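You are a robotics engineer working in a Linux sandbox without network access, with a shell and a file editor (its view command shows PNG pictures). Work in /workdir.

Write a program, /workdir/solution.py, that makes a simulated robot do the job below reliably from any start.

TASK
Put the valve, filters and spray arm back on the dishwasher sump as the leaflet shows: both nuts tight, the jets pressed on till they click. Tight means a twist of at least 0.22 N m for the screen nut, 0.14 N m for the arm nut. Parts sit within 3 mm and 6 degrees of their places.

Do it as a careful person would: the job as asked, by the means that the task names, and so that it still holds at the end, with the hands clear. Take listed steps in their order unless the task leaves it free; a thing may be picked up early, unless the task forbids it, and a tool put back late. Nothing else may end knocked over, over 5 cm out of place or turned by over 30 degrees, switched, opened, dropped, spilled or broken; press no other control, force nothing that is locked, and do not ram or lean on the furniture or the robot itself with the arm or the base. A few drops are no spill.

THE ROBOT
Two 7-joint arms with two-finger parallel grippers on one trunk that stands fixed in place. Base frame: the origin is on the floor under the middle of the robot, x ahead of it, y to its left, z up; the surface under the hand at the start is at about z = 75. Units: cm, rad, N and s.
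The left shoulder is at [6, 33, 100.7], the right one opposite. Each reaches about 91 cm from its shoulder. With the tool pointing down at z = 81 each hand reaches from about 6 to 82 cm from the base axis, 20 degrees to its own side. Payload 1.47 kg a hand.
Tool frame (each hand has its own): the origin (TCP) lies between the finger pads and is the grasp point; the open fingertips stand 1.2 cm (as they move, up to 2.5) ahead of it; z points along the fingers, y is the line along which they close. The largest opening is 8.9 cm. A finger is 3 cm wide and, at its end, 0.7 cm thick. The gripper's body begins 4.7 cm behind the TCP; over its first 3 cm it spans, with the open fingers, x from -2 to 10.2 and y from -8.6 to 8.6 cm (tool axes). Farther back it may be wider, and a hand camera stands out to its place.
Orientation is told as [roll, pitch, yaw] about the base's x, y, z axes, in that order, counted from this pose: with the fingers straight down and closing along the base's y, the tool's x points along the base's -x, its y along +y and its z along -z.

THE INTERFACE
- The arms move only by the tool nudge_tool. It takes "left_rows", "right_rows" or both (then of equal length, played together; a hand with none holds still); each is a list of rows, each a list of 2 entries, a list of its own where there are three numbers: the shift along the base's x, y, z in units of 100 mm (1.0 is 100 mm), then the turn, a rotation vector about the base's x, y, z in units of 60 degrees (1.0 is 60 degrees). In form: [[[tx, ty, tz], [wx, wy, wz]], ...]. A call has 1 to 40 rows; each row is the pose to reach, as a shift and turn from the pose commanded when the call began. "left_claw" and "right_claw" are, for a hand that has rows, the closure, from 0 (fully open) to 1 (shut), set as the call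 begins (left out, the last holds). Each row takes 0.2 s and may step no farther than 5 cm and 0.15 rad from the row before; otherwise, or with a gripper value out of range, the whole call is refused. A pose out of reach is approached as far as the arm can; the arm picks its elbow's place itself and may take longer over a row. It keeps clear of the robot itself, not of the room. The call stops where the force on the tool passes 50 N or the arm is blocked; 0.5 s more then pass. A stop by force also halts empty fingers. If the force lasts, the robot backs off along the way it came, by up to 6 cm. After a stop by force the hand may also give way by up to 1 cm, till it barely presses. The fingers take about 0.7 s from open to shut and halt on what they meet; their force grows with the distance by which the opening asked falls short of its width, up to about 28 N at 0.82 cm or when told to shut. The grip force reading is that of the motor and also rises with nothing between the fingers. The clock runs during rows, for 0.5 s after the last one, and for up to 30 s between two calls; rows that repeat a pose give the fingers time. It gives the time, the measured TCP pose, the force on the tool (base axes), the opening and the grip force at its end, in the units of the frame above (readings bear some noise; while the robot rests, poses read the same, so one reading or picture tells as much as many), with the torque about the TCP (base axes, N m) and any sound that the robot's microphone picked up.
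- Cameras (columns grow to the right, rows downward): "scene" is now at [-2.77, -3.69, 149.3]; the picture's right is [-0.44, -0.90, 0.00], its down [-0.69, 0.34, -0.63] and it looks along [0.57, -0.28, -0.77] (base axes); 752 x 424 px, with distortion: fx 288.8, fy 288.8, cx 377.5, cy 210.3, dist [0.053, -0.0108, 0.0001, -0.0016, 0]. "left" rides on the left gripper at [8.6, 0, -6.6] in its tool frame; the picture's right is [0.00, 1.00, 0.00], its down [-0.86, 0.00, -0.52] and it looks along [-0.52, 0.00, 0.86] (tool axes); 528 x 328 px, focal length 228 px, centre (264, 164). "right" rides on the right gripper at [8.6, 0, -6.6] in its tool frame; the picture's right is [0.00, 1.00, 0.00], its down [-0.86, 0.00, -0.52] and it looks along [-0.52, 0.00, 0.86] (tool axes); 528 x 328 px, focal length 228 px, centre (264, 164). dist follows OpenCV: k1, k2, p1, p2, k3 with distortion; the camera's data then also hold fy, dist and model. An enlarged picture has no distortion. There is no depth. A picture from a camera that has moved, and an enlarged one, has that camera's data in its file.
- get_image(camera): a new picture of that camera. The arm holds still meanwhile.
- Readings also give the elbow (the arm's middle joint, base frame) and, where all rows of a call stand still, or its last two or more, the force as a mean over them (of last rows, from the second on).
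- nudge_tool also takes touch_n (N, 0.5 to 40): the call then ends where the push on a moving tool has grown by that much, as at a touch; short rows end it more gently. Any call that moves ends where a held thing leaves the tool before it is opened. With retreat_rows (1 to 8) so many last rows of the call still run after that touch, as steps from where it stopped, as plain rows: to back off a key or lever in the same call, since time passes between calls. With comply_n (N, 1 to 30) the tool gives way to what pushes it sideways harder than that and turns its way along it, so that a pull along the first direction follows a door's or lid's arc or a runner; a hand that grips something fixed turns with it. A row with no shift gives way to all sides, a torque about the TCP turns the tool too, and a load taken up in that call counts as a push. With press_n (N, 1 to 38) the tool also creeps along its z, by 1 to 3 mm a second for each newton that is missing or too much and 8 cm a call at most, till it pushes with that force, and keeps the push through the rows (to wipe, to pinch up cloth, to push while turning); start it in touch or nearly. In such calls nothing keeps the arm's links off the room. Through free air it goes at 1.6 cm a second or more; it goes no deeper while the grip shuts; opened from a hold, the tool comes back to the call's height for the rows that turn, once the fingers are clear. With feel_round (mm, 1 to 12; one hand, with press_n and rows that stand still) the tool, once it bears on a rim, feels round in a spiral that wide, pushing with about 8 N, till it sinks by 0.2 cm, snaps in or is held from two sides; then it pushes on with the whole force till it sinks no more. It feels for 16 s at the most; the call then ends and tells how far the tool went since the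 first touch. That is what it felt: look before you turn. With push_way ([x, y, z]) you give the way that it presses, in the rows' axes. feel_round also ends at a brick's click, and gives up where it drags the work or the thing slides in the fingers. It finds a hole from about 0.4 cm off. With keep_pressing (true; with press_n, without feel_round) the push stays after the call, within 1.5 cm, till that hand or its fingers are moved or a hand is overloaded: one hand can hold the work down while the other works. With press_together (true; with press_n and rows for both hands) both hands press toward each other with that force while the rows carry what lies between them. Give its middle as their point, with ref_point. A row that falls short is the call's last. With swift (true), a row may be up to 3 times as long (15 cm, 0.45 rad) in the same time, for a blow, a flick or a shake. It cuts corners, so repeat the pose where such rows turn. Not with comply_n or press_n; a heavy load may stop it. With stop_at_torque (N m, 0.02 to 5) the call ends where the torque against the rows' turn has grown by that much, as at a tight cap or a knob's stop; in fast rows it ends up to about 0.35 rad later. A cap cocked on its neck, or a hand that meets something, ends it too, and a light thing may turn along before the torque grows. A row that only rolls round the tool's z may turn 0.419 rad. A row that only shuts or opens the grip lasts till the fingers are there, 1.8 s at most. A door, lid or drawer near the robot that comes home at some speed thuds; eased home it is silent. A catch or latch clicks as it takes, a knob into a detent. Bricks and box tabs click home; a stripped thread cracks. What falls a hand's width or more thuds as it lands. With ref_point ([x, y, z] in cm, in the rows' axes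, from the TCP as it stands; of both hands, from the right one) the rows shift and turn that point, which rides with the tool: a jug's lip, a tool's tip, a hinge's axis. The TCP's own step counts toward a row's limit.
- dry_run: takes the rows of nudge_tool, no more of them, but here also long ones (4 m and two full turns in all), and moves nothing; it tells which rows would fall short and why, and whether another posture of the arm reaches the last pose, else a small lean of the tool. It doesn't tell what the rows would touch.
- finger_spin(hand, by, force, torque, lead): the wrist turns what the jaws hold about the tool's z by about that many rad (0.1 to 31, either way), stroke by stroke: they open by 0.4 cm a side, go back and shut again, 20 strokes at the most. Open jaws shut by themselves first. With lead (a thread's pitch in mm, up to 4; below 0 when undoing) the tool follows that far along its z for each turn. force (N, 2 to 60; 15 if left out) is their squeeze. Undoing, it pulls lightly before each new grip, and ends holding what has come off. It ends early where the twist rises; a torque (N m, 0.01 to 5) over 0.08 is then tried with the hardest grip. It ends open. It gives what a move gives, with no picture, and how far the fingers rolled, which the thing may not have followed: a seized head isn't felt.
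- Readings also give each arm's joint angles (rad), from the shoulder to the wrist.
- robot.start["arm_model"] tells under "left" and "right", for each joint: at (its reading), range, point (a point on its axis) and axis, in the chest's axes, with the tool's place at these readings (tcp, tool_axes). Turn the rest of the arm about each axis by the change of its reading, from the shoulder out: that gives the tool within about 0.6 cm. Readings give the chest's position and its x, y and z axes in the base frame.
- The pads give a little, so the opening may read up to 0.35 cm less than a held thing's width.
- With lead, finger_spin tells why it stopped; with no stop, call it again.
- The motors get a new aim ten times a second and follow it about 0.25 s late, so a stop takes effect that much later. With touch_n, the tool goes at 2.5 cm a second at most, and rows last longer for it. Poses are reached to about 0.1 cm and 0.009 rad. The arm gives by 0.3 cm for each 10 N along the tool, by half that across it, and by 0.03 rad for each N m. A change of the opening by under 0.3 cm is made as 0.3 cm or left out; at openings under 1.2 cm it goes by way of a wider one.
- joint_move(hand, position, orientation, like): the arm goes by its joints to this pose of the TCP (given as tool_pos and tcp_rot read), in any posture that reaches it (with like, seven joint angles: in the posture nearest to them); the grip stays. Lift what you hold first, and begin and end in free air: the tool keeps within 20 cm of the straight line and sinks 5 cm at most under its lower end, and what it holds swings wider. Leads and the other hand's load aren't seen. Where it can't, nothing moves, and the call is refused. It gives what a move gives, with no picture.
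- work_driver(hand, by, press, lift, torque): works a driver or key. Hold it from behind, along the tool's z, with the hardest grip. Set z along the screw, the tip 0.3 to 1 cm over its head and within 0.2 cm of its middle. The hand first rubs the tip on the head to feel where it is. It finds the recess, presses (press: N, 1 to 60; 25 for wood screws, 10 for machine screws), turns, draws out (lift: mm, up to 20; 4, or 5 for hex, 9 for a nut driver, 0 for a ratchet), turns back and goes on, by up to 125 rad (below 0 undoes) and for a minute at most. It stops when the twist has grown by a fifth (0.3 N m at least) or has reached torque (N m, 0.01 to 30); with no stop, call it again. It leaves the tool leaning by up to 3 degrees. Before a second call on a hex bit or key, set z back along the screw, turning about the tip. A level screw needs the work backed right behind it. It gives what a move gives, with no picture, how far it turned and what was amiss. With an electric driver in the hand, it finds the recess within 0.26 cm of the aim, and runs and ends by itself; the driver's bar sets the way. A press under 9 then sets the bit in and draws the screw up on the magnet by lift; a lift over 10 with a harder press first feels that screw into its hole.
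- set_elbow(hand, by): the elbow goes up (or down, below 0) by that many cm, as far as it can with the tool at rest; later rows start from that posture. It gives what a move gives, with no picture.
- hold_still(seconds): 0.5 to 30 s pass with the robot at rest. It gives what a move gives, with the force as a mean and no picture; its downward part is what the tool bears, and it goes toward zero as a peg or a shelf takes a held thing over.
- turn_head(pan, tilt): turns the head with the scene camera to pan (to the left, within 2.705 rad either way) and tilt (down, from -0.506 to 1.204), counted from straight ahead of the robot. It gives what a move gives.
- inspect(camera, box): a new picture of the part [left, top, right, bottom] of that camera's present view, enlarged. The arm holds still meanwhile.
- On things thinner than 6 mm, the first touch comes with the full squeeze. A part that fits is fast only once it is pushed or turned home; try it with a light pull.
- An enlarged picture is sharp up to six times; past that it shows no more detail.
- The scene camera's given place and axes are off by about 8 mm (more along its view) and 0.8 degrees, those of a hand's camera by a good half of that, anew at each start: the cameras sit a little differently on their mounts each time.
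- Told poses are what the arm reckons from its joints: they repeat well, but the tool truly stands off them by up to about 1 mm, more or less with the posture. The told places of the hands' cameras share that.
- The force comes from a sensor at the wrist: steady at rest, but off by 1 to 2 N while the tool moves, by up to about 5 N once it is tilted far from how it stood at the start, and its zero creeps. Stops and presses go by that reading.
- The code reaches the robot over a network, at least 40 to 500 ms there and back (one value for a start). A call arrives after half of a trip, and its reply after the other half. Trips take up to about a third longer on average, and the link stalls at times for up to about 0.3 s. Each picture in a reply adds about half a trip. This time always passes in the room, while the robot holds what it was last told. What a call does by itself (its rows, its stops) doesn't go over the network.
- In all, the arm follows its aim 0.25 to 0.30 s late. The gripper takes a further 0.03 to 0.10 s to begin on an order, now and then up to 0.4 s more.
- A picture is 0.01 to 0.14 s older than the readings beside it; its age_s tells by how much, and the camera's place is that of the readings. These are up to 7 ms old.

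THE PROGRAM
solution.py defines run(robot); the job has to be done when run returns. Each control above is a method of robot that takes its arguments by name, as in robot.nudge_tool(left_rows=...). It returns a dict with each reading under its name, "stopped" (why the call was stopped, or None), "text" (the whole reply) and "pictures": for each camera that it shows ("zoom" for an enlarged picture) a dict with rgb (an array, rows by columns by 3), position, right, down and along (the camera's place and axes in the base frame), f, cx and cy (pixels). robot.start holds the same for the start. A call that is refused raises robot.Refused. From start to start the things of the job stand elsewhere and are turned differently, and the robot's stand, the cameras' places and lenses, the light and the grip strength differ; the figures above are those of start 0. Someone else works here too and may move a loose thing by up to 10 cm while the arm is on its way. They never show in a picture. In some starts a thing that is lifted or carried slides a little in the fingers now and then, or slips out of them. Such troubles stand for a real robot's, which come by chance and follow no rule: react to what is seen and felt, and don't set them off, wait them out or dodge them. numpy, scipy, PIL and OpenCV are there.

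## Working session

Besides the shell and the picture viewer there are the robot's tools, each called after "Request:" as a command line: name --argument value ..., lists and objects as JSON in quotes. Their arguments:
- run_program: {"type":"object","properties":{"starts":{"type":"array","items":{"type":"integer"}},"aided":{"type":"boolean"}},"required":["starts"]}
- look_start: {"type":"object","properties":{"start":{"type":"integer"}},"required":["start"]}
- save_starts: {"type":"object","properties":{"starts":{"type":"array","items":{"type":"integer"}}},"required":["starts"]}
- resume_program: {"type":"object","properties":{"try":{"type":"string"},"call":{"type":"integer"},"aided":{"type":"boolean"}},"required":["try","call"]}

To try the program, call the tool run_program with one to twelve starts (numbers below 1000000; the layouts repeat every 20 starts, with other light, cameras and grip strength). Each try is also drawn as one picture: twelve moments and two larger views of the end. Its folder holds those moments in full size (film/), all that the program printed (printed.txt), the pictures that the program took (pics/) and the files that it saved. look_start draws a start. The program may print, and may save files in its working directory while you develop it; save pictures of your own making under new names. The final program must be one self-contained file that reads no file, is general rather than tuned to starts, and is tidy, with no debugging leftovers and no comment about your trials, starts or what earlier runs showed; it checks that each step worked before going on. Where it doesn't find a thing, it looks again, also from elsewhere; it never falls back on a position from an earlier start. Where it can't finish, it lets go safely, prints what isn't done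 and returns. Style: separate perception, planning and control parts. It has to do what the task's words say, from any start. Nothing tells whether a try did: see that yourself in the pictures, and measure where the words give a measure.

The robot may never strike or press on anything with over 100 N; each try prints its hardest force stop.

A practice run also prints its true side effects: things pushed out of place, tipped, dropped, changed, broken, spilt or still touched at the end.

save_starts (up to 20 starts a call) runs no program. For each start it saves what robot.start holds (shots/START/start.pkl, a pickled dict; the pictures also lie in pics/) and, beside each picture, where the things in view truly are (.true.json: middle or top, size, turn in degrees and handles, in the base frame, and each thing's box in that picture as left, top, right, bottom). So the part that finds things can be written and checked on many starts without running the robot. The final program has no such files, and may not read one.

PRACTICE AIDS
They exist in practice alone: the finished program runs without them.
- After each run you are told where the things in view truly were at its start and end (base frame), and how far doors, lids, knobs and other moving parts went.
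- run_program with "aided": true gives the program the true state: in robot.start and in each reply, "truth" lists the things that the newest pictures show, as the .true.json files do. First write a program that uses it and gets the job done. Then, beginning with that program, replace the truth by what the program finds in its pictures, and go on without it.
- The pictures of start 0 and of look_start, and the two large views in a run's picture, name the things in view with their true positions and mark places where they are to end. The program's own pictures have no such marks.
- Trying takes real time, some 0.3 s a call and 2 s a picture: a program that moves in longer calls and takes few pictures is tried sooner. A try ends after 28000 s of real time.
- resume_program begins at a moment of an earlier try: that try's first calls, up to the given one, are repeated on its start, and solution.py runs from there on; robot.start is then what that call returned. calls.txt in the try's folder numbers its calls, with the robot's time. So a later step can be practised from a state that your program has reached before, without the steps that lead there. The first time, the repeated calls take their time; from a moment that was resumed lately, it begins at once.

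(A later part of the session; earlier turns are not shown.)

View /workdir/pics/m_right0.png

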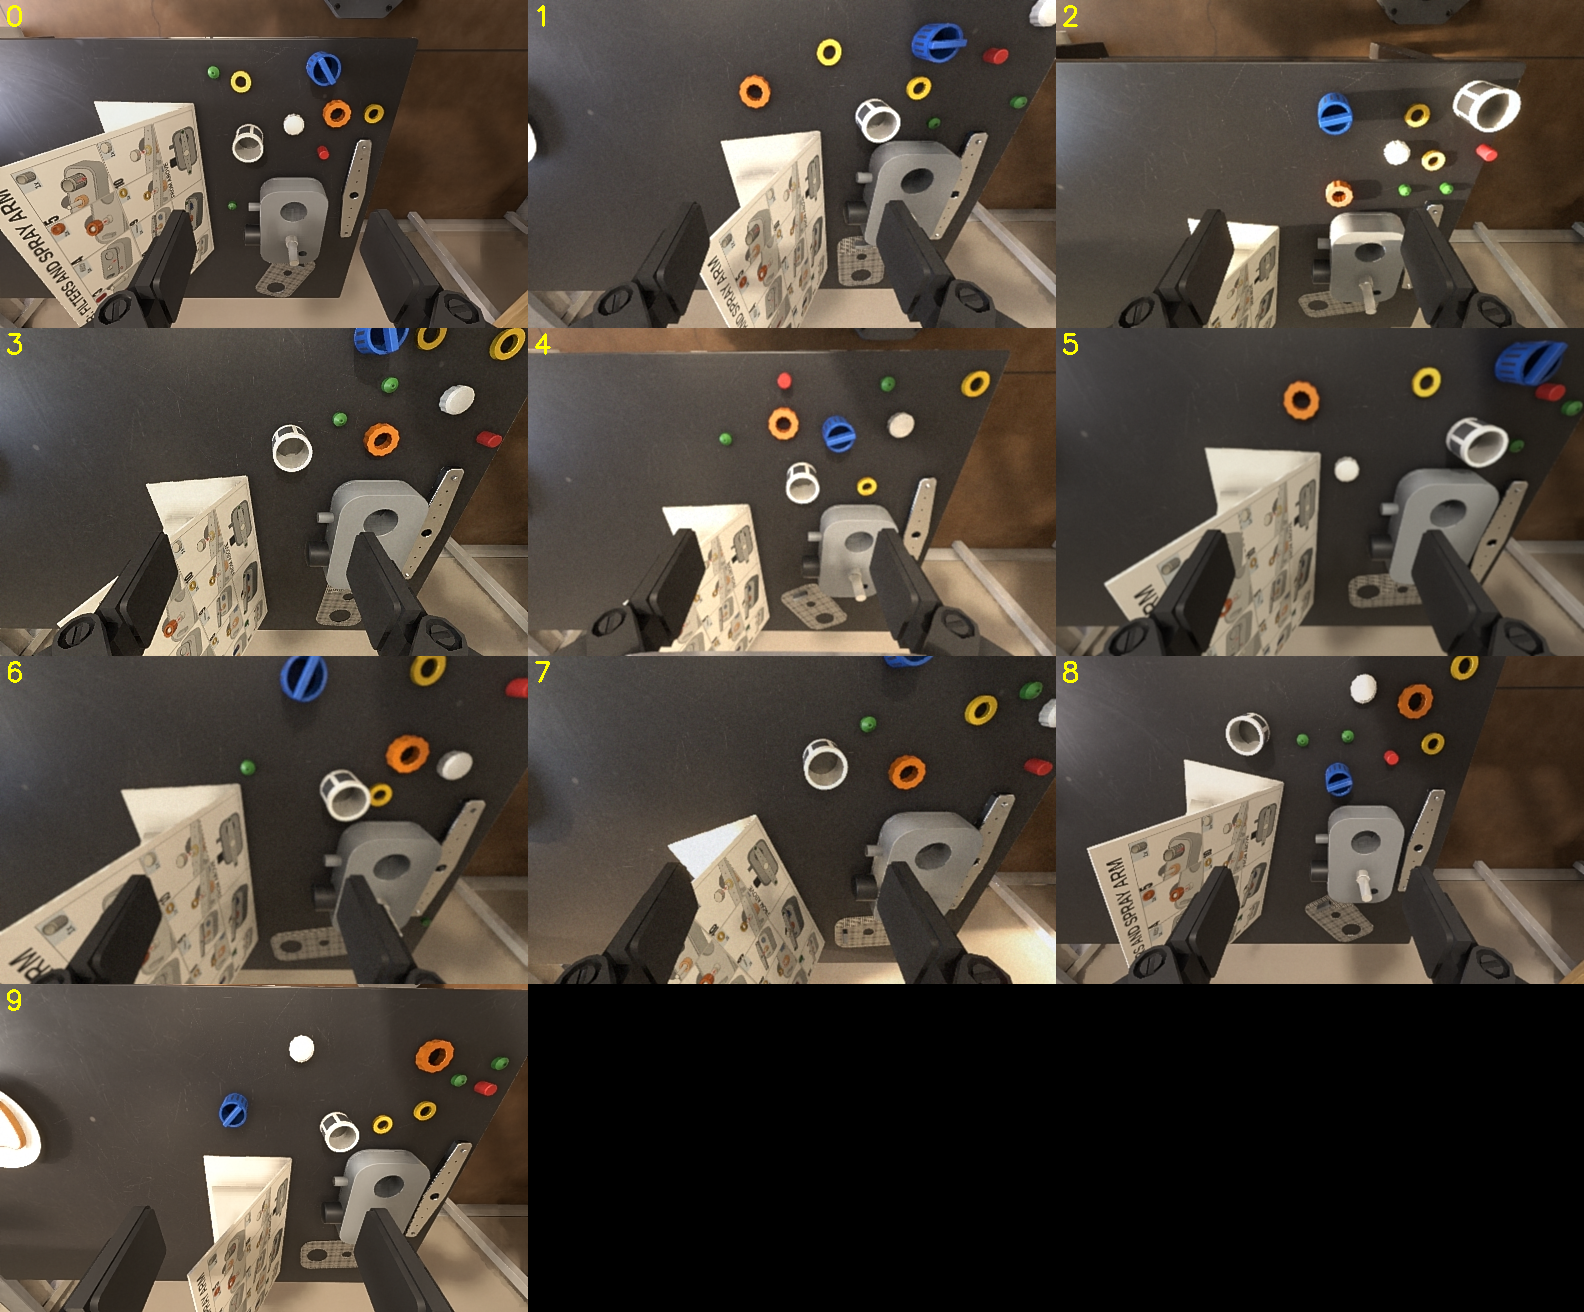

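View /workdir/pics/m_right1.png

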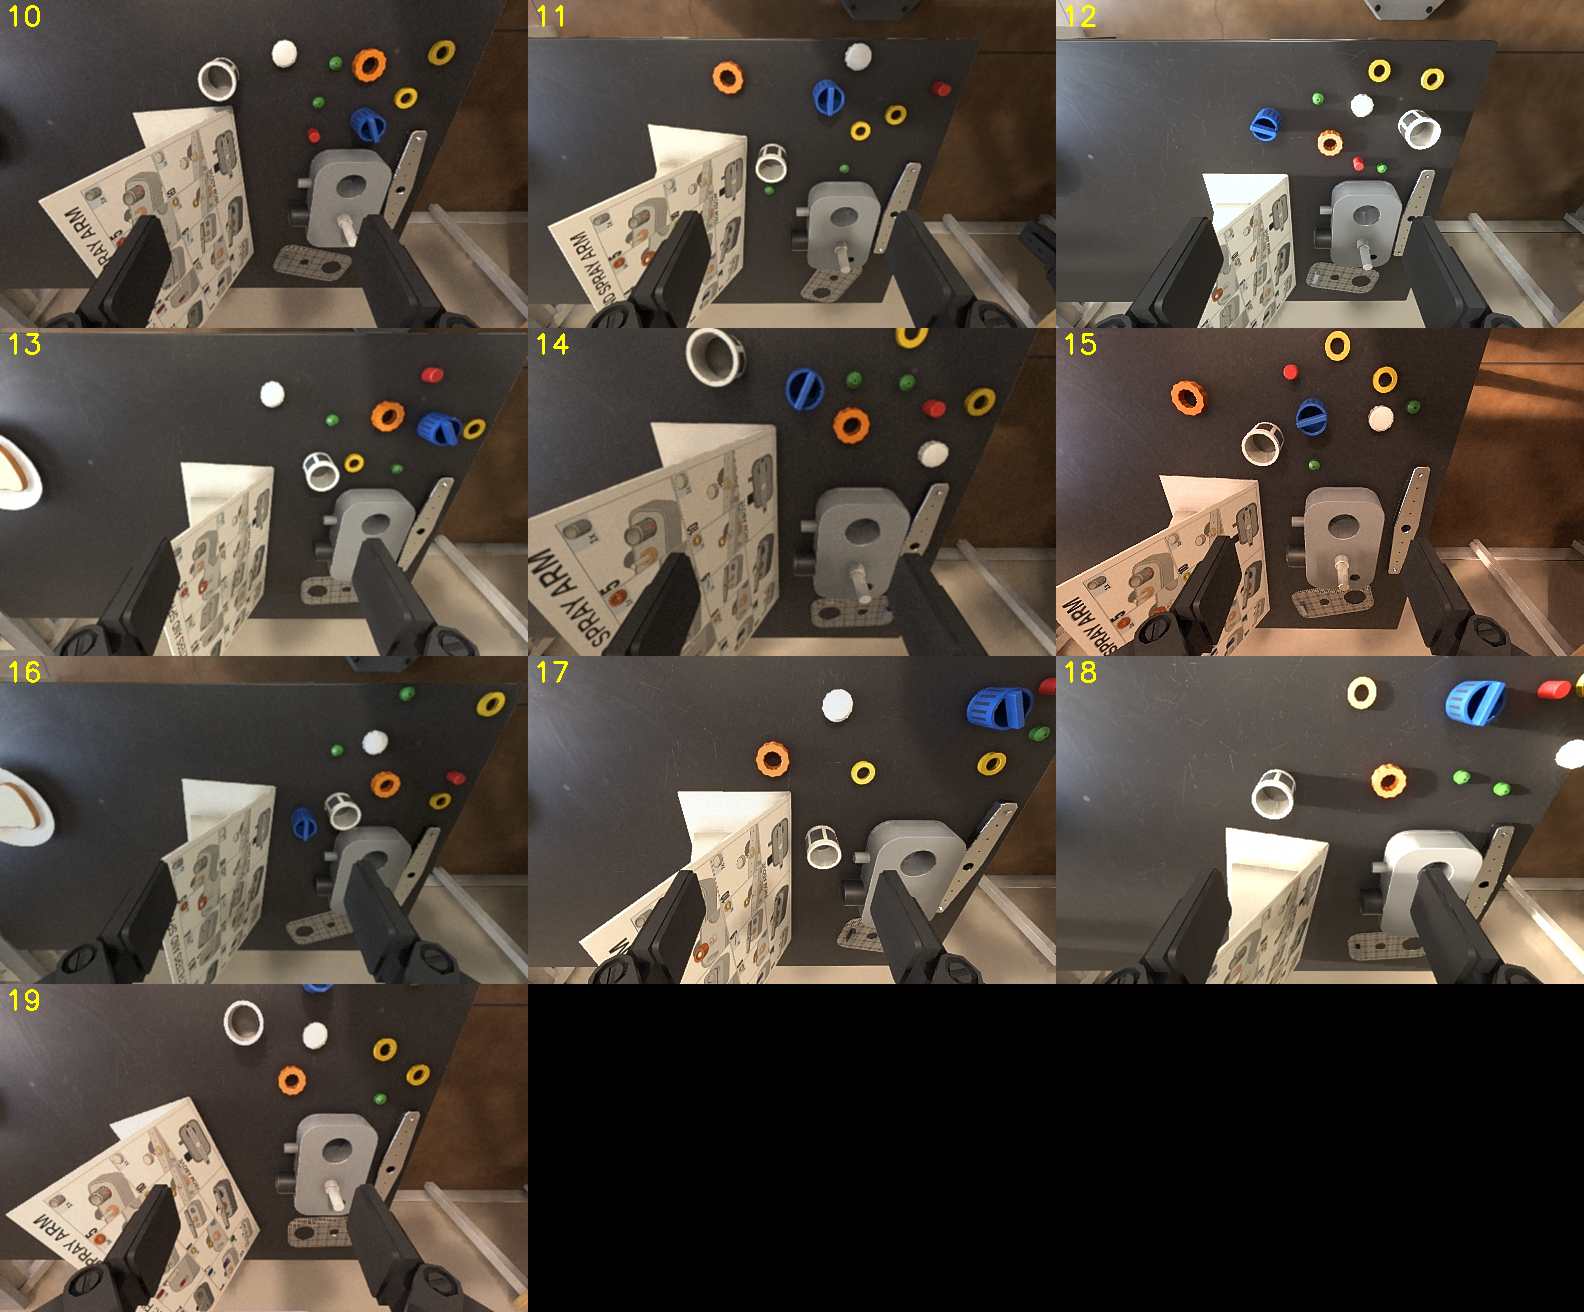

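```bash
cd /workdir && python3 -c "
import pickle
for s in range(20):
    d=pickle.load(open(f'shots/{s}/start.pkl','rb'))
    p=d['pictures']
    print(s,[(c,p[c]['f'],p[c]['cx'],p[c]['cy'],p[c]['rgb'].shape[:2]) for c in p], p['scene']['position'], d['right_tool_pos'],p['right']['position'], p['right']['along'])
"
cat > dev/base.py <<'E'
import numpy as np, cv2, pickle, os, time
from scipy.spatial.transform import Rotation as Rot

R_DOWN = np.diag([-1.0, 1.0, -1.0])
def rpy2R(r): return Rot.from_euler('xyz', r).as_matrix() @ R_DOWN
def R2rpy(R): return Rot.from_matrix(R @ R_DOWN.T).as_euler('xyz')
def down(yaw=0, pitch=0, roll=0):
    """yaw about z after pitch/roll, degrees"""
    return rpy2R(np.radians([roll, pitch, yaw]))

class Arm:
    def __init__(s, robot, hand):
        s.r = robot; s.h = hand
        st = robot.start
        s.p = np.array(st[hand+'_tool_pos'], float); s.R = rpy2R(st[hand+'_tcp_rot'])
        s.last = st
    def sync(s, out):
        s.last = out
        s.p = np.array(out[s.h+'_tool_pos'], float); s.R = rpy2R(out[s.h+'_tcp_rot'])
    def rows(s, p, R, step=4.0, rstep=0.14, n=None):
        d = np.asarray(p, float) - s.p
        w = Rot.from_matrix(R @ s.R.T).as_rotvec()
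        if n is None:
            n = max(1, int(np.ceil(np.linalg.norm(d)/step)), int(np.ceil(np.linalg.norm(w)/rstep)))
        return [[(d*k/n/10).tolist(), (w*k/n/(np.pi/3)).tolist()] for k in range(1, n+1)]
    def move(s, p=None, R=None, claw=None, step=4.0, hold=0, n=None, **kw):
        p = s.p if p is None else np.asarray(p, float); R = s.R if R is None else R
        rows = s.rows(p, R, step, n=n); rows += [rows[-1]]*hold
        a = {s.h+'_rows': rows}
        if claw is not None: a[s.h+'_claw'] = claw
        out = s.r.nudge_tool(**a, **kw)
        s.last = out
        if out['stopped']: s.sync(out)
        else: s.p = p.copy(); s.R = R.copy()
        return out
    def show(s, tag=''):
        o = s.last; h = s.h
        print(tag, 't', o['time_s'], 'pos', o[h+'_tool_pos'], 'rot', o[h+'_tcp_rot'], 'F', o[h+'_ft_force'], 'T', o[h+'_wrist_torque'], 'open', o[h+'_opening'], o[h+'_grip_force'], 'q', o[h+'_joint angles'], 'stop', o['stopped'])
E
cat > dev/x1.py <<'E'
def run(robot):
    L = Arm(robot,'left'); Rr = Arm(robot,'right')
    print(robot.start.get('truth'))
    o = Rr.move([25,-60,115], down(0)); print(o['text']); print(o.keys(), o['pictures'].keys())
    o = L.move([55,-25,112], down(-90,-25)); L.show()
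    o = L.move([66,-35,104], down(-90,-30)); L.show()
    o = robot.get_image(camera='left'); print(o['text']); print(o.keys())
    o = robot.inspect(camera='left', box=[100,20,428,224]); print(o['text']); print({k:(v.shape if hasattr(v,'shape') else v) for k,v in o['pictures']['zoom'].items()})
    o = robot.get_image(camera='scene')
    print(o.get('truth'))
E
cat dev/base.py dev/x1.py > solution.py
```

```text
0 [('scene', 288.8, 377.5, 210.3, (424, 752)), ('right', 227.8, 264.0, 164.0, (328, 528)), ('left', 227.8, 264.0, 164.0, (328, 528))] [ -2.77  -3.69 149.3 ] [34.42, -40.88, 111.85] [ 25.78 -40.92 118.44] [ 0.5182 -0.0009 -0.8553]
1 [('scene', 284.3, 377.5, 210.3, (424, 752)), ('right', 227.8, 264.0, 164.0, (328, 528)), ('left', 227.8, 264.0, 164.0, (328, 528))] [ -3.11  -3.85 149.02] [44.46, -48.26, 108.23] [ 35.86 -48.24 114.82] [ 5.17e-01  4.00e-04 -8.56e-01]
2 [('scene', 272.2, 377.5, 210.3, (424, 752)), ('right', 227.8, 264.0, 164.0, (328, 528)), ('left', 227.8, 264.0, 164.0, (328, 528))] [ -3.34  -4.87 149.46] [31.44, -40.04, 103.21] [ 22.74 -40.04 109.77] [ 0.5204  0.0039 -0.8539]
3 [('scene', 285.7, 377.5, 210.3, (424, 752)), ('right', 227.8, 264.0, 164.0, (328, 528)), ('left', 227.8, 264.0, 164.0, (328, 528))] [ -3.41  -5.62 150.07] [39.21, -50.34, 105.5] [ 30.63 -50.31 112.1 ] [ 5.172e-01 -7.000e-04 -8.559e-01]
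4 [('scene', 342.0, 377.5, 210.3, (424, 752)), ('right', 227.8, 264.0, 164.0, (328, 528)), ('left', 227.8, 264.0, 164.0, (328, 528))] [ -2.96  -3.4  148.93] [36.17, -38.8, 108.76] [ 27.47 -38.77 115.35] [ 0.517  -0.0017 -0.856 ]
5 [('scene', 312.6, 377.5, 210.3, (424, 752)), ('right', 227.8, 264.0, 164.0, (328, 528)), ('left', 227.8, 264.0, 164.0, (328, 528))] [ -4.03  -4.21 148.33] [41.06, -51.39, 105.06] [ 32.5  -51.39 111.65] [ 0.5195 -0.0014 -0.8545]
6 [('scene', 339.6, 377.5, 210.3, (424, 752)), ('right', 227.8, 264.0, 164.0, (328, 528)), ('left', 227.8, 264.0, 164.0, (328, 528))] [ -2.56  -2.96 149.18] [43.45, -47.1, 102.98] [ 34.77 -47.09 109.6 ] [ 5.160e-01  6.000e-04 -8.566e-01]
7 [('scene', 260.1, 377.5, 210.3, (424, 752)), ('right', 227.8, 264.0, 164.0, (328, 528)), ('left', 227.8, 264.0, 164.0, (328, 528))] [ -3.45  -3.91 148.68] [38.64, -54.1, 104.43] [ 29.94 -54.07 111.03] [ 5.161e-01  7.000e-04 -8.566e-01]
8 [('scene', 290.0, 377.5, 210.3, (424, 752)), ('right', 227.8, 264.0, 164.0, (328, 528)), ('left', 227.8, 264.0, 164.0, (328, 528))] [ -3.82  -5.04 149.08] [37.19, -39.06, 111.18] [ 28.53 -39.13 117.78] [ 0.5192  0.0031 -0.8546]
9 [('scene', 337.6, 377.5, 210.3, (424, 752)), ('right', 227.8, 264.0, 164.0, (328, 528)), ('left', 227.8, 264.0, 164.0, (328, 528))] [ -2.73  -3.54 149.28] [38.96, -50.89, 111.31] [ 30.28 -50.84 117.93] [ 5.165e-01  1.000e-04 -8.563e-01]
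10 [('scene', 257.4, 377.5, 210.3, (424, 752)), ('right', 227.8, 264.0, 164.0, (328, 528)), ('left', 227.8, 264.0, 164.0, (328, 528))] [ -3.25  -4.28 149.14] [36.59, -52.6, 111.73] [ 27.98 -52.65 118.36] [ 0.5176  0.0016 -0.8556]
11 [('scene', 287.5, 377.5, 210.3, (424, 752)), ('right', 227.8, 264.0, 164.0, (328, 528)), ('left', 227.8, 264.0, 164.0, (328, 528))] [ -3.05  -3.7  148.99] [34.08, -36.26, 110.95] [ 25.46 -36.3  117.54] [ 0.5173 -0.001  -0.8559]
12 [('scene', 310.0, 377.5, 210.3, (424, 752)), ('right', 227.8, 264.0, 164.0, (328, 528)), ('left', 227.8, 264.0, 164.0, (328, 528))] [ -2.88  -3.48 149.05] [33.71, -35.8, 112.02] [ 25.14 -35.81 118.62] [ 0.5159  0.0054 -0.8567]
13 [('scene', 327.9, 377.5, 210.3, (424, 752)), ('right', 227.8, 264.0, 164.0, (328, 528)), ('left', 227.8, 264.0, 164.0, (328, 528))] [ -3.04  -4.05 149.21] [38.62, -48.51, 112.02] [ 29.96 -48.56 118.64] [ 0.5172  0.0016 -0.8559]
14 [('scene', 332.7, 377.5, 210.3, (424, 752)), ('right', 227.8, 264.0, 164.0, (328, 528)), ('left', 227.8, 264.0, 164.0, (328, 528))] [ -3.3   -4.72 149.38] [43.68, -46.87, 105.16] [ 35.03 -46.93 111.78] [ 5.165e-01 -7.000e-04 -8.563e-01]
15 [('scene', 248.7, 377.5, 210.3, (424, 752)), ('right', 227.8, 264.0, 164.0, (328, 528)), ('left', 227.8, 264.0, 164.0, (328, 528))] [ -3.23  -4.38 149.22] [37.27, -39.27, 107.45] [ 28.57 -39.22 114.08] [ 0.5166 -0.0009 -0.8563]
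16 [('scene', 267.5, 377.5, 210.3, (424, 752)), ('right', 227.8, 264.0, 164.0, (328, 528)), ('left', 227.8, 264.0, 164.0, (328, 528))] [ -2.58  -2.34 148.89] [35.94, -49.6, 112.54] [ 27.26 -49.55 119.15] [ 5.173e-01 -2.000e-04 -8.558e-01]
17 [('scene', 253.9, 377.5, 210.3, (424, 752)), ('right', 227.8, 264.0, 164.0, (328, 528)), ('left', 227.8, 264.0, 164.0, (328, 528))] [ -2.76  -3.16 149.03] [43.18, -47.31, 103.92] [ 34.52 -47.28 110.51] [ 0.516   0.0012 -0.8566]
18 [('scene', 274.3, 377.5, 210.3, (424, 752)), ('right', 227.8, 264.0, 164.0, (328, 528)), ('left', 227.8, 264.0, 164.0, (328, 528))] [ -3.82  -4.14 148.47] [35.62, -49.96, 103.81] [ 26.92 -50.01 110.43] [ 5.181e-01 -7.000e-04 -8.553e-01]
19 [('scene', 269.1, 377.5, 210.3, (424, 752)), ('right', 227.8, 264.0, 164.0, (328, 528)), ('left', 227.8, 264.0, 164.0, (328, 528))] [ -3.9   -4.27 148.48] [40.32, -44.66, 112.2] [ 31.69 -44.59 118.81] [ 5.169e-01 -7.000e-04 -8.560e-01]
```

Request:
run_program --starts '[5]' --aided true

```text
start 5: the program ran to its end; ended at 7 s after 6 calls; force stops 0; side effects: none; picture: runs/003_start5/film.png
truly, at the start (base frame, cm): check valve middle [37.5, -18.4, 76.3], turned -58.0 degrees; filter screen middle [84.4, -32.8, 75.9], turned -84.0 degrees; fine filter middle [44.4, -27.7, 77.8], turned 112.0 degrees; coarse filter middle [33.9, -24.4, 78.0], turned 159.0 degrees; thrust ring middle [36.4, -36.2, 75.4], turned -120.0 degrees; spray arm middle [66.6, -15.4, 76.1], turned -177.0 degrees; thrust ring middle [23.2, -10.5, 75.4], turned -38.0 degrees; screen nut middle [38.8, -54.2, 75.9], turned 24.0 degrees; arm nut middle [50.2, -46.8, 76.0], turned -95.0 degrees; spray jet middle [39.9, -13.1, 75.7], turned -92.0 degrees; spray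 jet middle [45.8, -19.1, 75.7], turned -43.0 degrees; dishwasher leaflet middle [68.0, -61.9, 88.3], turned 178.0 degrees; dishwasher sump middle [62.0, -32.2, 81.4], turned -180.0 degrees
truly, at the end (base frame, cm): check valve middle [37.5, -18.4, 76.3], turned -58.0 degrees; filter screen middle [84.4, -32.8, 75.9], turned -84.0 degrees; fine filter middle [44.4, -27.7, 77.8], turned 112.0 degrees; coarse filter middle [33.9, -24.4, 78.0], turned 159.0 degrees; thrust ring middle [36.4, -36.2, 75.4], turned -120.0 degrees; spray arm middle [66.6, -15.4, 76.1], turned -177.0 degrees; thrust ring middle [23.2, -10.5, 75.4], turned -38.0 degrees; screen nut middle [38.8, -54.2, 75.9], turned 24.0 degrees; arm nut middle [50.2, -46.8, 76.0], turned -95.0 degrees; spray jet middle [39.9, -13.1, 75.7], turned -92.0 degrees; spray jet middle [45.8, -19.1, 75.7], turned -43.0 degrees; dishwasher sump middle [62.0, -32.2, 81.4], turned -180.0 degrees
', 'right_tcp_rot', 'right_ft_force', 'right_wrist_torque', 'right_opening', 'right_grip_force', 'right_joint angles', 'right_elbow', "right joints allow a turn about the tool's z of", 'chest position', 'chest axes', 'head pan, tilt', 'truth', 'pictures']) dict_keys([])
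 t 4.7 pos [52.31, -17.51, 111.42] rot [-0.08, -0.307, -1.059] F [-0.5, -0.6, 0.4] T [0.08, -0.06, 0.04] open 8.88 0.0 q [0.274, 0.995, 1.555, 0.784, -1.075, 1.644, -3.061] stop None
 t 6.1 pos [53.32, -18.45, 110.54] rot [-0.088, -0.316, -1.053] F [0.1, -0.1, 0.0] T [0.0, 0.02, 0.01] open 8.88 0.1 q [0.377, 1.182, 1.983, 0.679, -1.562, 1.806, -3.06] stop None
taken
dict_keys(['stopped', 'text', 'taken', 'truth', 'pictures'])
1.61 times; it has an f, cx and cy of its own
{'position': (3,), 'right': (3,), 'down': (3,), 'along': (3,), 'f': 366.2, 'cx': 264.0, 'cy': 231.5, 'age_s': 0.039, 'rgb': (328, 528, 3)}
[{'name': 'check valve', 'centre': [37.5, -18.4, 76.3], 'size': [2.0, 2.0, 2.6], 'yaw': -58.0, 'tilt': 0, 'foot_top_z': [75.0, 77.5]}, {'name': 'filter screen', 'centre': [84.4, -32.8, 75.9], 'size': [22.0, 13.0, 1.9], 'yaw': -84.0, 'tilt': 0, 'foot_top_z': [75.0, 76.9]}, {'name': 'fine filter', 'centre': [44.4, -27.7, 77.8], 'size': [5.8, 5.8, 5.6], 'yaw': 112.0, 'tilt': 0, 'foot_top_z': [75.0, 80.6]}, {'name': 'coarse filter', 'centre': [33.9, -24.4, 78.0], 'size': [4.8, 4.8, 6.0], 'yaw': 159.0, 'tilt': 0, 'foot_top_z': [75.0, 81.0]}, {'name': 'thrust ring', 'centre': [36.4, -36.2, 75.4], 'size': [3.6, 3.6, 0.8], 'yaw': -120.0, 'tilt': 0, 'foot_top_z': [75.0, 75.8]}, {'name': 'spray arm', 'centre': [66.6, -15.4, 76.1], 'size': [29.0, 5.2, 2.3], 'yaw': -177.0, 'tilt': 0, 'foot_top_z': [75.0, 77.3]}, {'name': 'thrust ring', 'centre': [23.2, -10.5, 75.4], 'size': [3.6, 3.6, 0.8], 'yaw': -38.0, 'tilt': 0, 'foot_top_z': [75.0, 75.8]}, {'name': 'screen nut', 'centre': [38.8, -54.2, 75.9], 'size': [5.0, 5.0, 1.8], 'yaw': 24.0, 'tilt': 0, 'foot_top_z': [75.0, 76.8]}, {'name': 'arm nut', 'centre': [50.2, -46.8, 76.0], 'size': [4.0, 4.0, 2.0], 'yaw': -95.0, 'tilt': 0, 'foot_top_z':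 [75.0, 77.0]}, {'name': 'spray jet', 'centre': [39.9, -13.1, 75.7], 'size': [2.0, 2.0, 1.5], 'yaw': -92.0, 'tilt': 0, 'foot_top_z': [75.0, 76.5]}, {'name': 'spray jet', 'centre': [45.8, -19.1, 75.7], 'size': [2.0, 2.0, 1.5], 'yaw': -43.0, 'tilt': 0, 'foot_top_z': [75.0, 76.5]}, {'name': 'dishwasher sump', 'centre': [62.0, -32.2, 81.4], 'size': [24.0, 19.3, 12.8], 'yaw': -180.0, 'tilt': 0, 'foot_top_z': [75.0, 87.8]}]
```

```bash
cd /workdir && ls runs/003_start5 runs/003_start5/pics runs/003_start5/film; cut -c1-300 runs/003_start5/printed.txt | head -40; cat runs/003_start5/calls.txt | cut -c1-200
```

```text
runs/003_start5:
calls.txt
film
film.png
pics
printed.txt
solution.py

runs/003_start5/film:
00_0s.png
01_0s.png
02_6s.png
03_6s.png
04_6s.png
05_6s.png
06_7s.png
07_7s.png
08_7s.png
09_7s.png
10_7s.png
11_7s.png

runs/003_start5/pics:
000_left.json
000_left.png
000_right.json
000_right.png
000_scene.json
000_scene.png
005_left.json
005_left.png
006_zoom.json
006_zoom.png
007_scene.json
007_scene.png
[{'name': 'check valve', 'centre': [37.5, -18.4, 76.3], 'size': [2.0, 2.0, 2.6], 'yaw': -58.0, 'tilt': 0, 'foot_top_z': [75.0, 77.5]}, {'name': 'filter screen', 'centre': [84.4, -32.8, 75.9], 'size': [22.0, 13.0, 1.9], 'yaw': -84.0, 'tilt': 0, 'foot_top_z': [75.0, 76.9]}, {'name': 'fine filter', 'ce
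time_s: 2.1
left_tool_pos: [46.25, -1.28, 110.12]
left_tcp_rot: [0.0, 0.0, 0.0]
left_ft_force: [0.4, -0.1, 0.2]
left_wrist_torque: [0.02, 0.06, 0.0]
left_opening: 8.88
left_grip_force: 0.1
left_joint angles: [0.559, 0.194, 0.171, 1.421, -0.033, 1.531, -2.414]
left_elbow: [14.59, 26.61, 128.5]
right_tool_pos: [24.98, -60.0, 115.03]
right_tcp_rot: [-0.001, -0.001, -0.002]
right_ft_force: [0.5, -0.1, 0.0]
right_wrist_torque: [0.04, 0.06, 0.02]
right_opening: 8.88
right_grip_force: 0.0
right_joint angles: [-1.255, -0.469, 0.206, 1.95, 0.094, 1.651, 2.08]
right_elbow: [4.29, -24.4, 129.11]
right joints allow a turn about the tool's z of: [1.92, -6.283]
chest position: [0.01, -0.01, 100.7]
chest axes: [[1.0, -0.0001, 0.0], [0.0001, 1.0, 0.0], [0.0, 0.0, 1.0]]
head pan, tilt: [-0.599, 1.009]
dict_keys(['stopped', 'text', 'time_s', 'left_tool_pos', 'left_tcp_rot', 'left_ft_force', 'left_wrist_torque', 'left_opening', 'left_grip_force', 'left_joint angles', 'left_elbow', 'right_tool_pos', 'right_tcp_rot', 'right_ft_force', 'right_wrist_torque', 'right_opening', 'right_grip_force', 'right_
 t 4.7 pos [52.31, -17.51, 111.42] rot [-0.08, -0.307, -1.059] F [-0.5, -0.6, 0.4] T [0.08, -0.06, 0.04] open 8.88 0.0 q [0.274, 0.995, 1.555, 0.784, -1.075, 1.644, -3.061] stop None
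 t 6.1 pos [53.32, -18.45, 110.54] rot [-0.088, -0.316, -1.053] F [0.1, -0.1, 0.0] T [0.0, 0.02, 0.01] open 8.88 0.1 q [0.377, 1.182, 1.983, 0.679, -1.562, 1.806, -3.06] stop None
taken
dict_keys(['stopped', 'text', 'taken', 'truth', 'pictures'])
1.61 times; it has an f, cx and cy of its own
{'position': (3,), 'right': (3,), 'down': (3,), 'along': (3,), 'f': 366.2, 'cx': 264.0, 'cy': 231.5, 'age_s': 0.039, 'rgb': (328, 528, 3)}
[{'name': 'check valve', 'centre': [37.5, -18.4, 76.3], 'size': [2.0, 2.0, 2.6], 'yaw': -58.0, 'tilt': 0, 'foot_top_z': [75.0, 77.5]}, {'name': 'filter screen', 'centre': [84.4, -32.8, 75.9], 'size': [22.0, 13.0, 1.9], 'yaw': -84.0, 'tilt': 0, 'foot_top_z': [75.0, 76.9]}, {'name': 'fine filter', 'ce
1 2.1 s nudge_tool
2 4.7 s nudge_tool
3 6.1 s nudge_tool
4 6.4 s get_image
5 6.8 s inspect
6 7.2 s get_image
```

View /workdir/runs/003_start5/film.png

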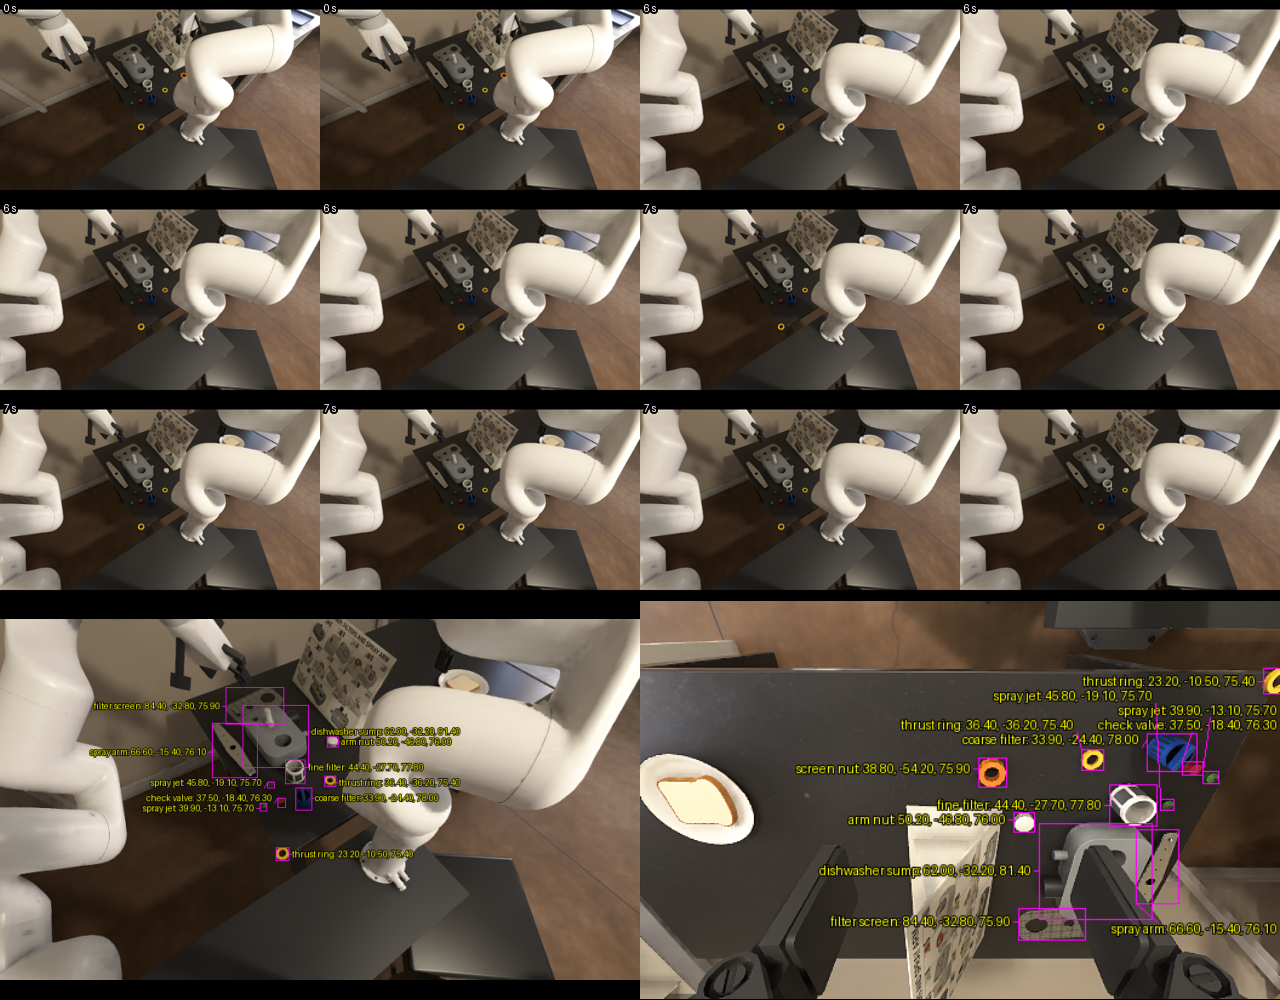

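View /workdir/runs/003_start5/pics/005_left.png

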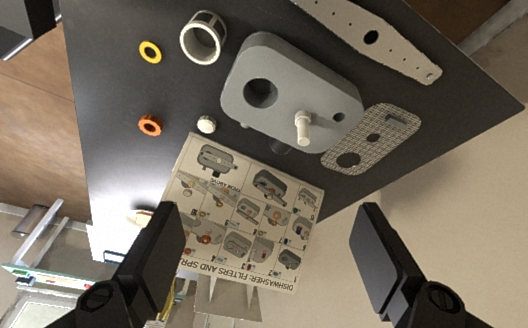

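```bash
cd /workdir && cat >> dev/base.py <<'E'

def mosaic(robot, cam, box, k=6):
    """k-times enlarged picture of box, from tiles; returns a picture dict"""
    w, h = 528/k, 328/k
    l, t, r, b = box
    nx = int(np.ceil((r-l)/(w-1))); ny = int(np.ceil((b-t)/(h-1)))
    W = int((r-l)*k); H = int((b-t)*k)
    big = np.zeros((H, W, 3), np.uint8)
    f = 227.8*k; cx = (264-l)*k; cy = (164-t)*k
    for j in range(ny):
        for i in range(nx):
            x0 = min(l+i*(w-1), 528-w); y0 = min(t+j*(h-1), 328-h)
            z = robot.inspect(camera=cam, box=[x0, y0, x0+w, y0+h])['pictures']['zoom']
            s = f/z['f']
            M = np.array([[s, 0, cx-s*z['cx']], [0, s, cy-s*z['cy']]])
            im = cv2.warpAffine(z['rgb'], M, (W, H)); m = cv2.warpAffine(np.full(z['rgb'].shape[:2], 255, np.uint8), M, (W, H)) > 250
            big[m] = im[m]
    p = dict(z); p.update(rgb=big, f=f, cx=cx, cy=cy)
    return p
def save(name, p):
    cv2.imwrite(name+'.png', p['rgb'][:, :, ::-1]); pickle.dump(p, open(name+'.pkl', 'wb'))
E
cat > dev/x1.py <<'E'
def run(robot):
    L = Arm(robot,'left'); Rr = Arm(robot,'right')
    o = Rr.move([25,-60,115], down(0))
    o = L.move([55,-25,112], down(-90,-25)); L.show()
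    o = L.move([66,-35,104], down(-90,-30)); L.show()
    save('leaf', mosaic(robot,'left',[160,128,332,292]))
    save('parts', mosaic(robot,'left',[190,0,450,180],4))
    print(os.getcwd())
E
cat dev/base.py dev/x1.py > solution.py
```

```text
(no output)
```

Request:
run_program --starts '[5]'

```text
start 5: the program ran to its end; ended at 14 s after 17 calls; force stops 0; side effects: none; picture: runs/004_start5/film.png
truly, at the start (base frame, cm): check valve middle [37.5, -18.4, 76.3], turned -58.0 degrees; filter screen middle [84.4, -32.8, 75.9], turned -84.0 degrees; fine filter middle [44.4, -27.7, 77.8], turned 112.0 degrees; coarse filter middle [33.9, -24.4, 78.0], turned 159.0 degrees; thrust ring middle [36.4, -36.2, 75.4], turned -120.0 degrees; spray arm middle [66.6, -15.4, 76.1], turned -177.0 degrees; thrust ring middle [23.2, -10.5, 75.4], turned -38.0 degrees; screen nut middle [38.8, -54.2, 75.9], turned 24.0 degrees; arm nut middle [50.2, -46.8, 76.0], turned -95.0 degrees; spray jet middle [39.9, -13.1, 75.7], turned -92.0 degrees; spray jet middle [45.8, -19.1, 75.7], turned -43.0 degrees; dishwasher leaflet middle [68.0, -61.9, 88.3], turned 178.0 degrees; dishwasher sump middle [62.0, -32.2, 81.4], turned -180.0 degrees
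truly, at the end (base frame, cm): check valve middle [37.5, -18.4, 76.3], turned -58.0 degrees; filter screen middle [84.4, -32.8, 75.9], turned -84.0 degrees; fine filter middle [44.4, -27.7, 77.8], turned 112.0 degrees; coarse filter middle [33.9, -24.4, 78.0], turned 159.0 degrees; thrust ring middle [36.4, -36.2, 75.4], turned -120.0 degrees; spray arm middle [66.6, -15.4, 76.1], turned -177.0 degrees; thrust ring middle [23.2, -10.5, 75.4], turned -38.0 degrees; screen nut middle [38.8, -54.2, 75.9], turned 24.0 degrees; arm nut middle [50.2, -46.8, 76.0], turned -95.0 degrees; spray jet middle [39.9, -13.1, 75.7], turned -92.0 degrees; spray jet middle [45.8, -19.1, 75.7], turned -43.0 degrees; dishwasher sump middle [62.0, -32.2, 81.4], turned -180.0 degrees
 t 5.4 pos [52.13, -17.63, 111.38] rot [-0.082, -0.309, -1.056] F [-0.2, 0.1, 0.3] T [-0.02, -0.02, 0.02] open 8.88 0.0 q [0.269, 0.988, 1.541, 0.796, -1.058, 1.634, -3.054] stop None
 t 7.4 pos [53.32, -18.57, 110.52] rot [-0.084, -0.319, -1.052] F [-0.1, -0.3, 0.2] T [0.04, -0.01, 0.02] open 8.88 0.0 q [0.374, 1.183, 1.983, 0.691, -1.564, 1.801, -3.054] stop None
/workdir/runs/004_start5
```

```bash
cd /workdir && python3 -c "
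import cv2,numpy as np
im=cv2.imread('runs/004_start5/leaf.png')
src=np.float32([[294,292],[168,262],[192,132],[326,190]])
src=(src-[160,128])*6
dst=np.float32([[0,0],[1680,0],[1680,1200],[0,1200]])
cv2.imwrite('pics/leaf_rect.png',cv2.warpPerspective(im,cv2.getPerspectiveTransform(src.astype(np.float32),dst),(1680,1200),flags=cv2.INTER_CUBIC))
"
```

```text
(no output)
```

View /workdir/pics/leaf_rect.png

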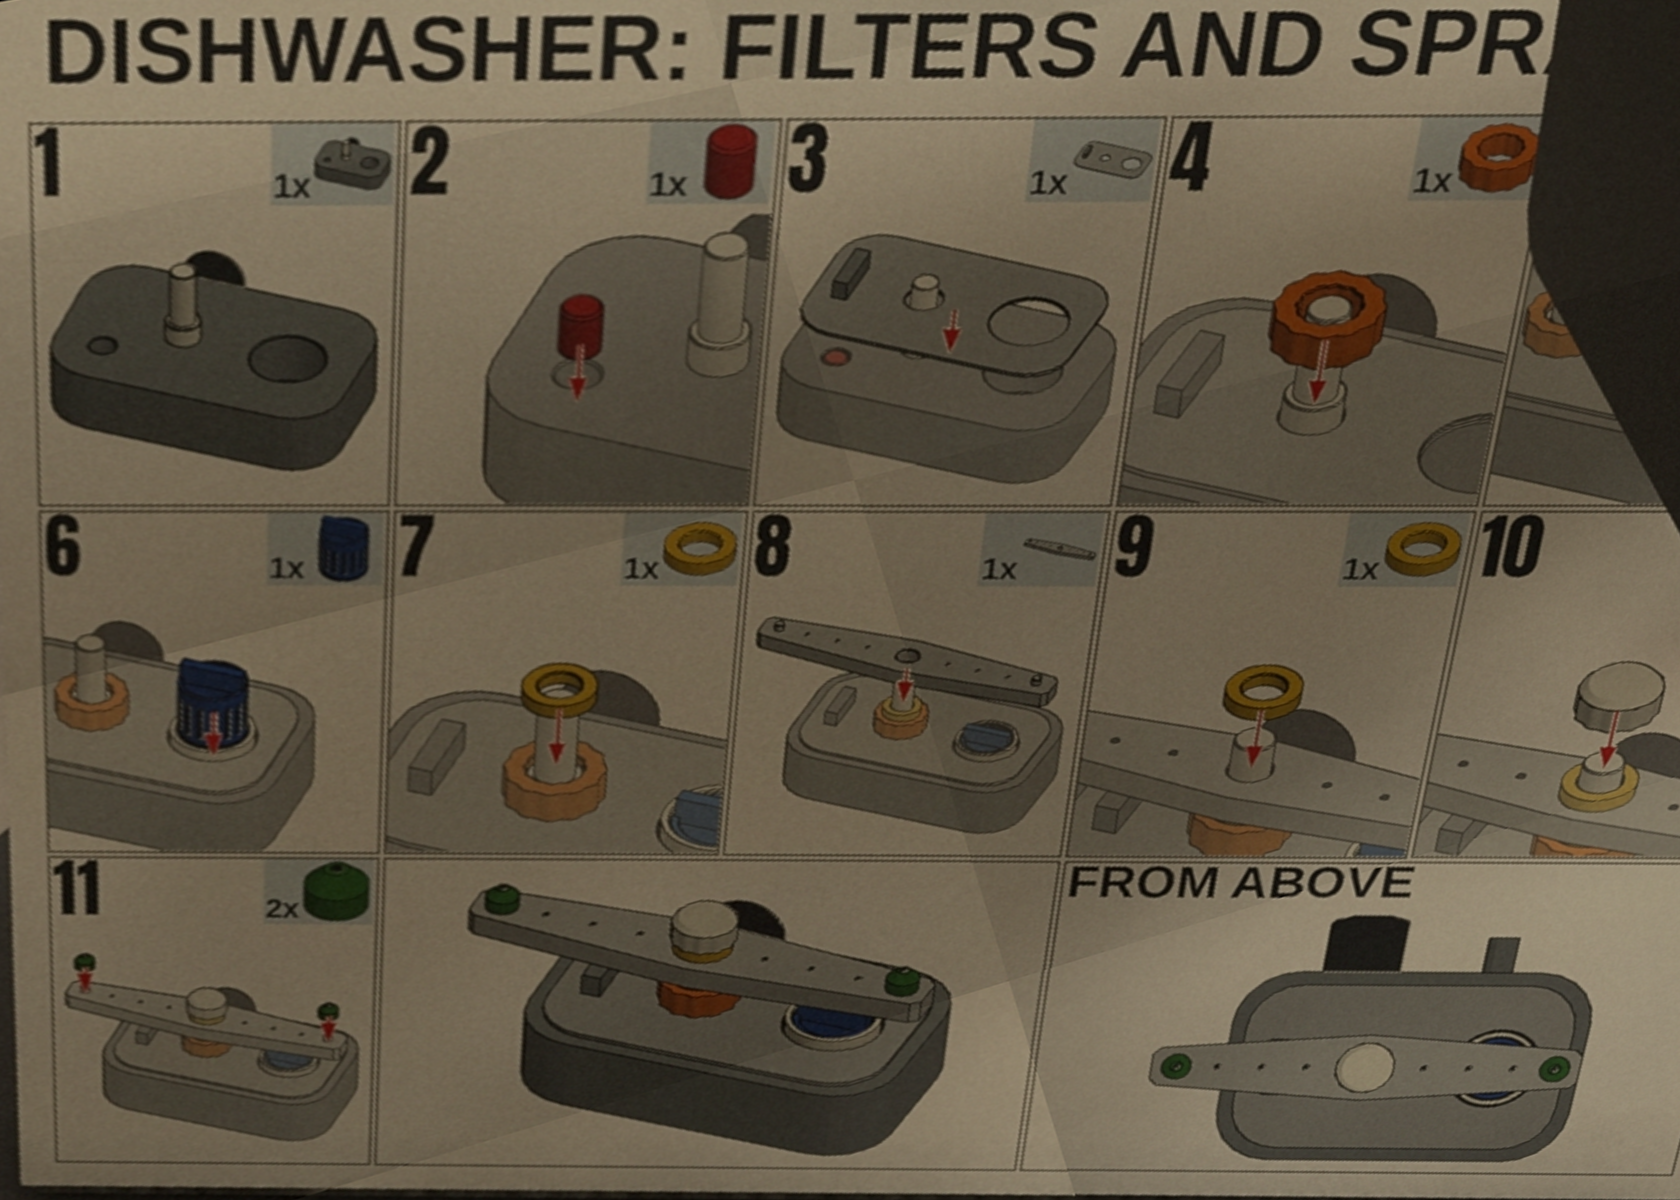

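View /workdir/runs/004_start5/parts.png

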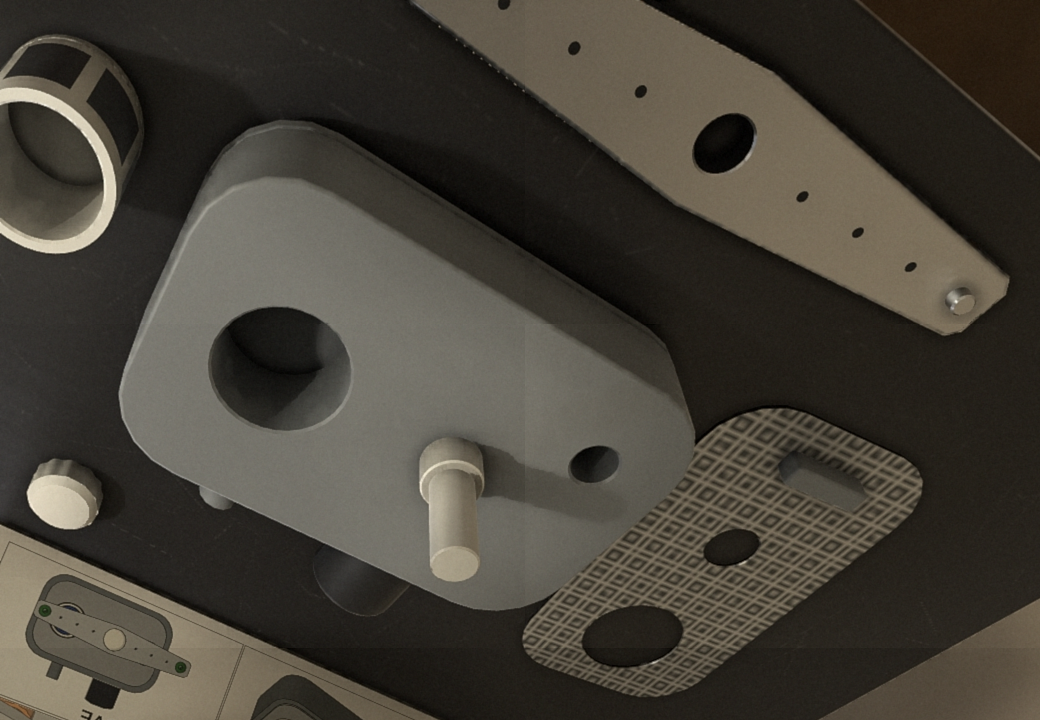

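```bash
cd /workdir && cat >> dev/base.py <<'E'

def project(p, X):
    d = np.asarray(X, float) - p['position']
    z = d @ p['along']
    return np.stack([p['cx'] + p['f']*(d @ p['right'])/z, p['cy'] + p['f']*(d @ p['down'])/z], -1)
def campose(arm):
    R = arm.R
    return dict(position=arm.p + R @ [8.6, 0, -6.6], right=R @ [0, 1, 0], down=R @ [-0.8555, 0, -0.5178], along=R @ [-0.5178, 0, 0.8555], f=227.8, cx=264, cy=164)
def zoom_at(robot, arm, X, k=6, name=None):
    u = project(campose(arm), X); w, h = 528/k, 328/k
    x0 = float(np.clip(u[0]-w/2, 0, 528-w)); y0 = float(np.clip(u[1]-h/2, 0, 328-h))
    z = robot.inspect(camera=arm.h, box=[x0, y0, x0+w, y0+h])['pictures']['zoom']
    z['tcp'] = np.array(arm.last[arm.h+'_tool_pos']); z['rpy'] = np.array(arm.last[arm.h+'_tcp_rot'])
    if name: save(name, z)
    return z
def T(robot, name, i=0):
    return [t for t in robot.start['truth'] if t['name'] == name][i]
E
cat > dev/x1.py <<'E'
def run(robot):
    L = Arm(robot,'left'); Rr = Arm(robot,'right')
    L.move([35,30,112], down(0))
    Rr.move([45,-30,115], down(0))
    robot.turn_head(pan=-0.2, tilt=0.5)
    for yaw in (90,180):
        R = Rot.from_euler('z',-0.2).as_matrix() @ Rot.from_euler('y',0.5).as_matrix() @ down(yaw)
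        if yaw==180: Rr.move(R=Rot.from_euler('z',-0.2).as_matrix() @ Rot.from_euler('y',0.5).as_matrix() @ down(135))
        Rr.move([42,-12,116], R); Rr.show()
        for c in ((0,1) if yaw==90 else (0,0.3,0.55,0.8,1)):
            Rr.move(claw=c, hold=5); Rr.show(c)
            z = robot.inspect(camera='scene', box=[376-150,212-100,376+150,212+100])['pictures']['zoom']
            z['tcp']=Rr.last['right_tool_pos']; z['rpy']=Rr.last['right_tcp_rot']
            save(f'g_{yaw}_{c}', z)
    Rr.move([50,-35,112], down(90), claw=0); Rr.show()
    Rr.move([50,-38,112], down(0)); Rr.show()
    for c in (0,0.1,0.2,0.3,0.4,0.5,0.6,0.7,0.8,0.9,1):
        Rr.move(claw=c, hold=3); print(c, Rr.last['right_opening'], Rr.last['right_grip_force'])
    Rr.move(claw=0)
    Rr.move([42,-40,108], down(-35,-20)); Rr.show()
    save('v', robot.get_image(camera='right')['pictures']['right'])
    zoom_at(robot, Rr, [51,-63,95], 2.5, 'step5')
E
cat dev/base.py dev/x1.py > solution.py
```

```text
(no output)
```

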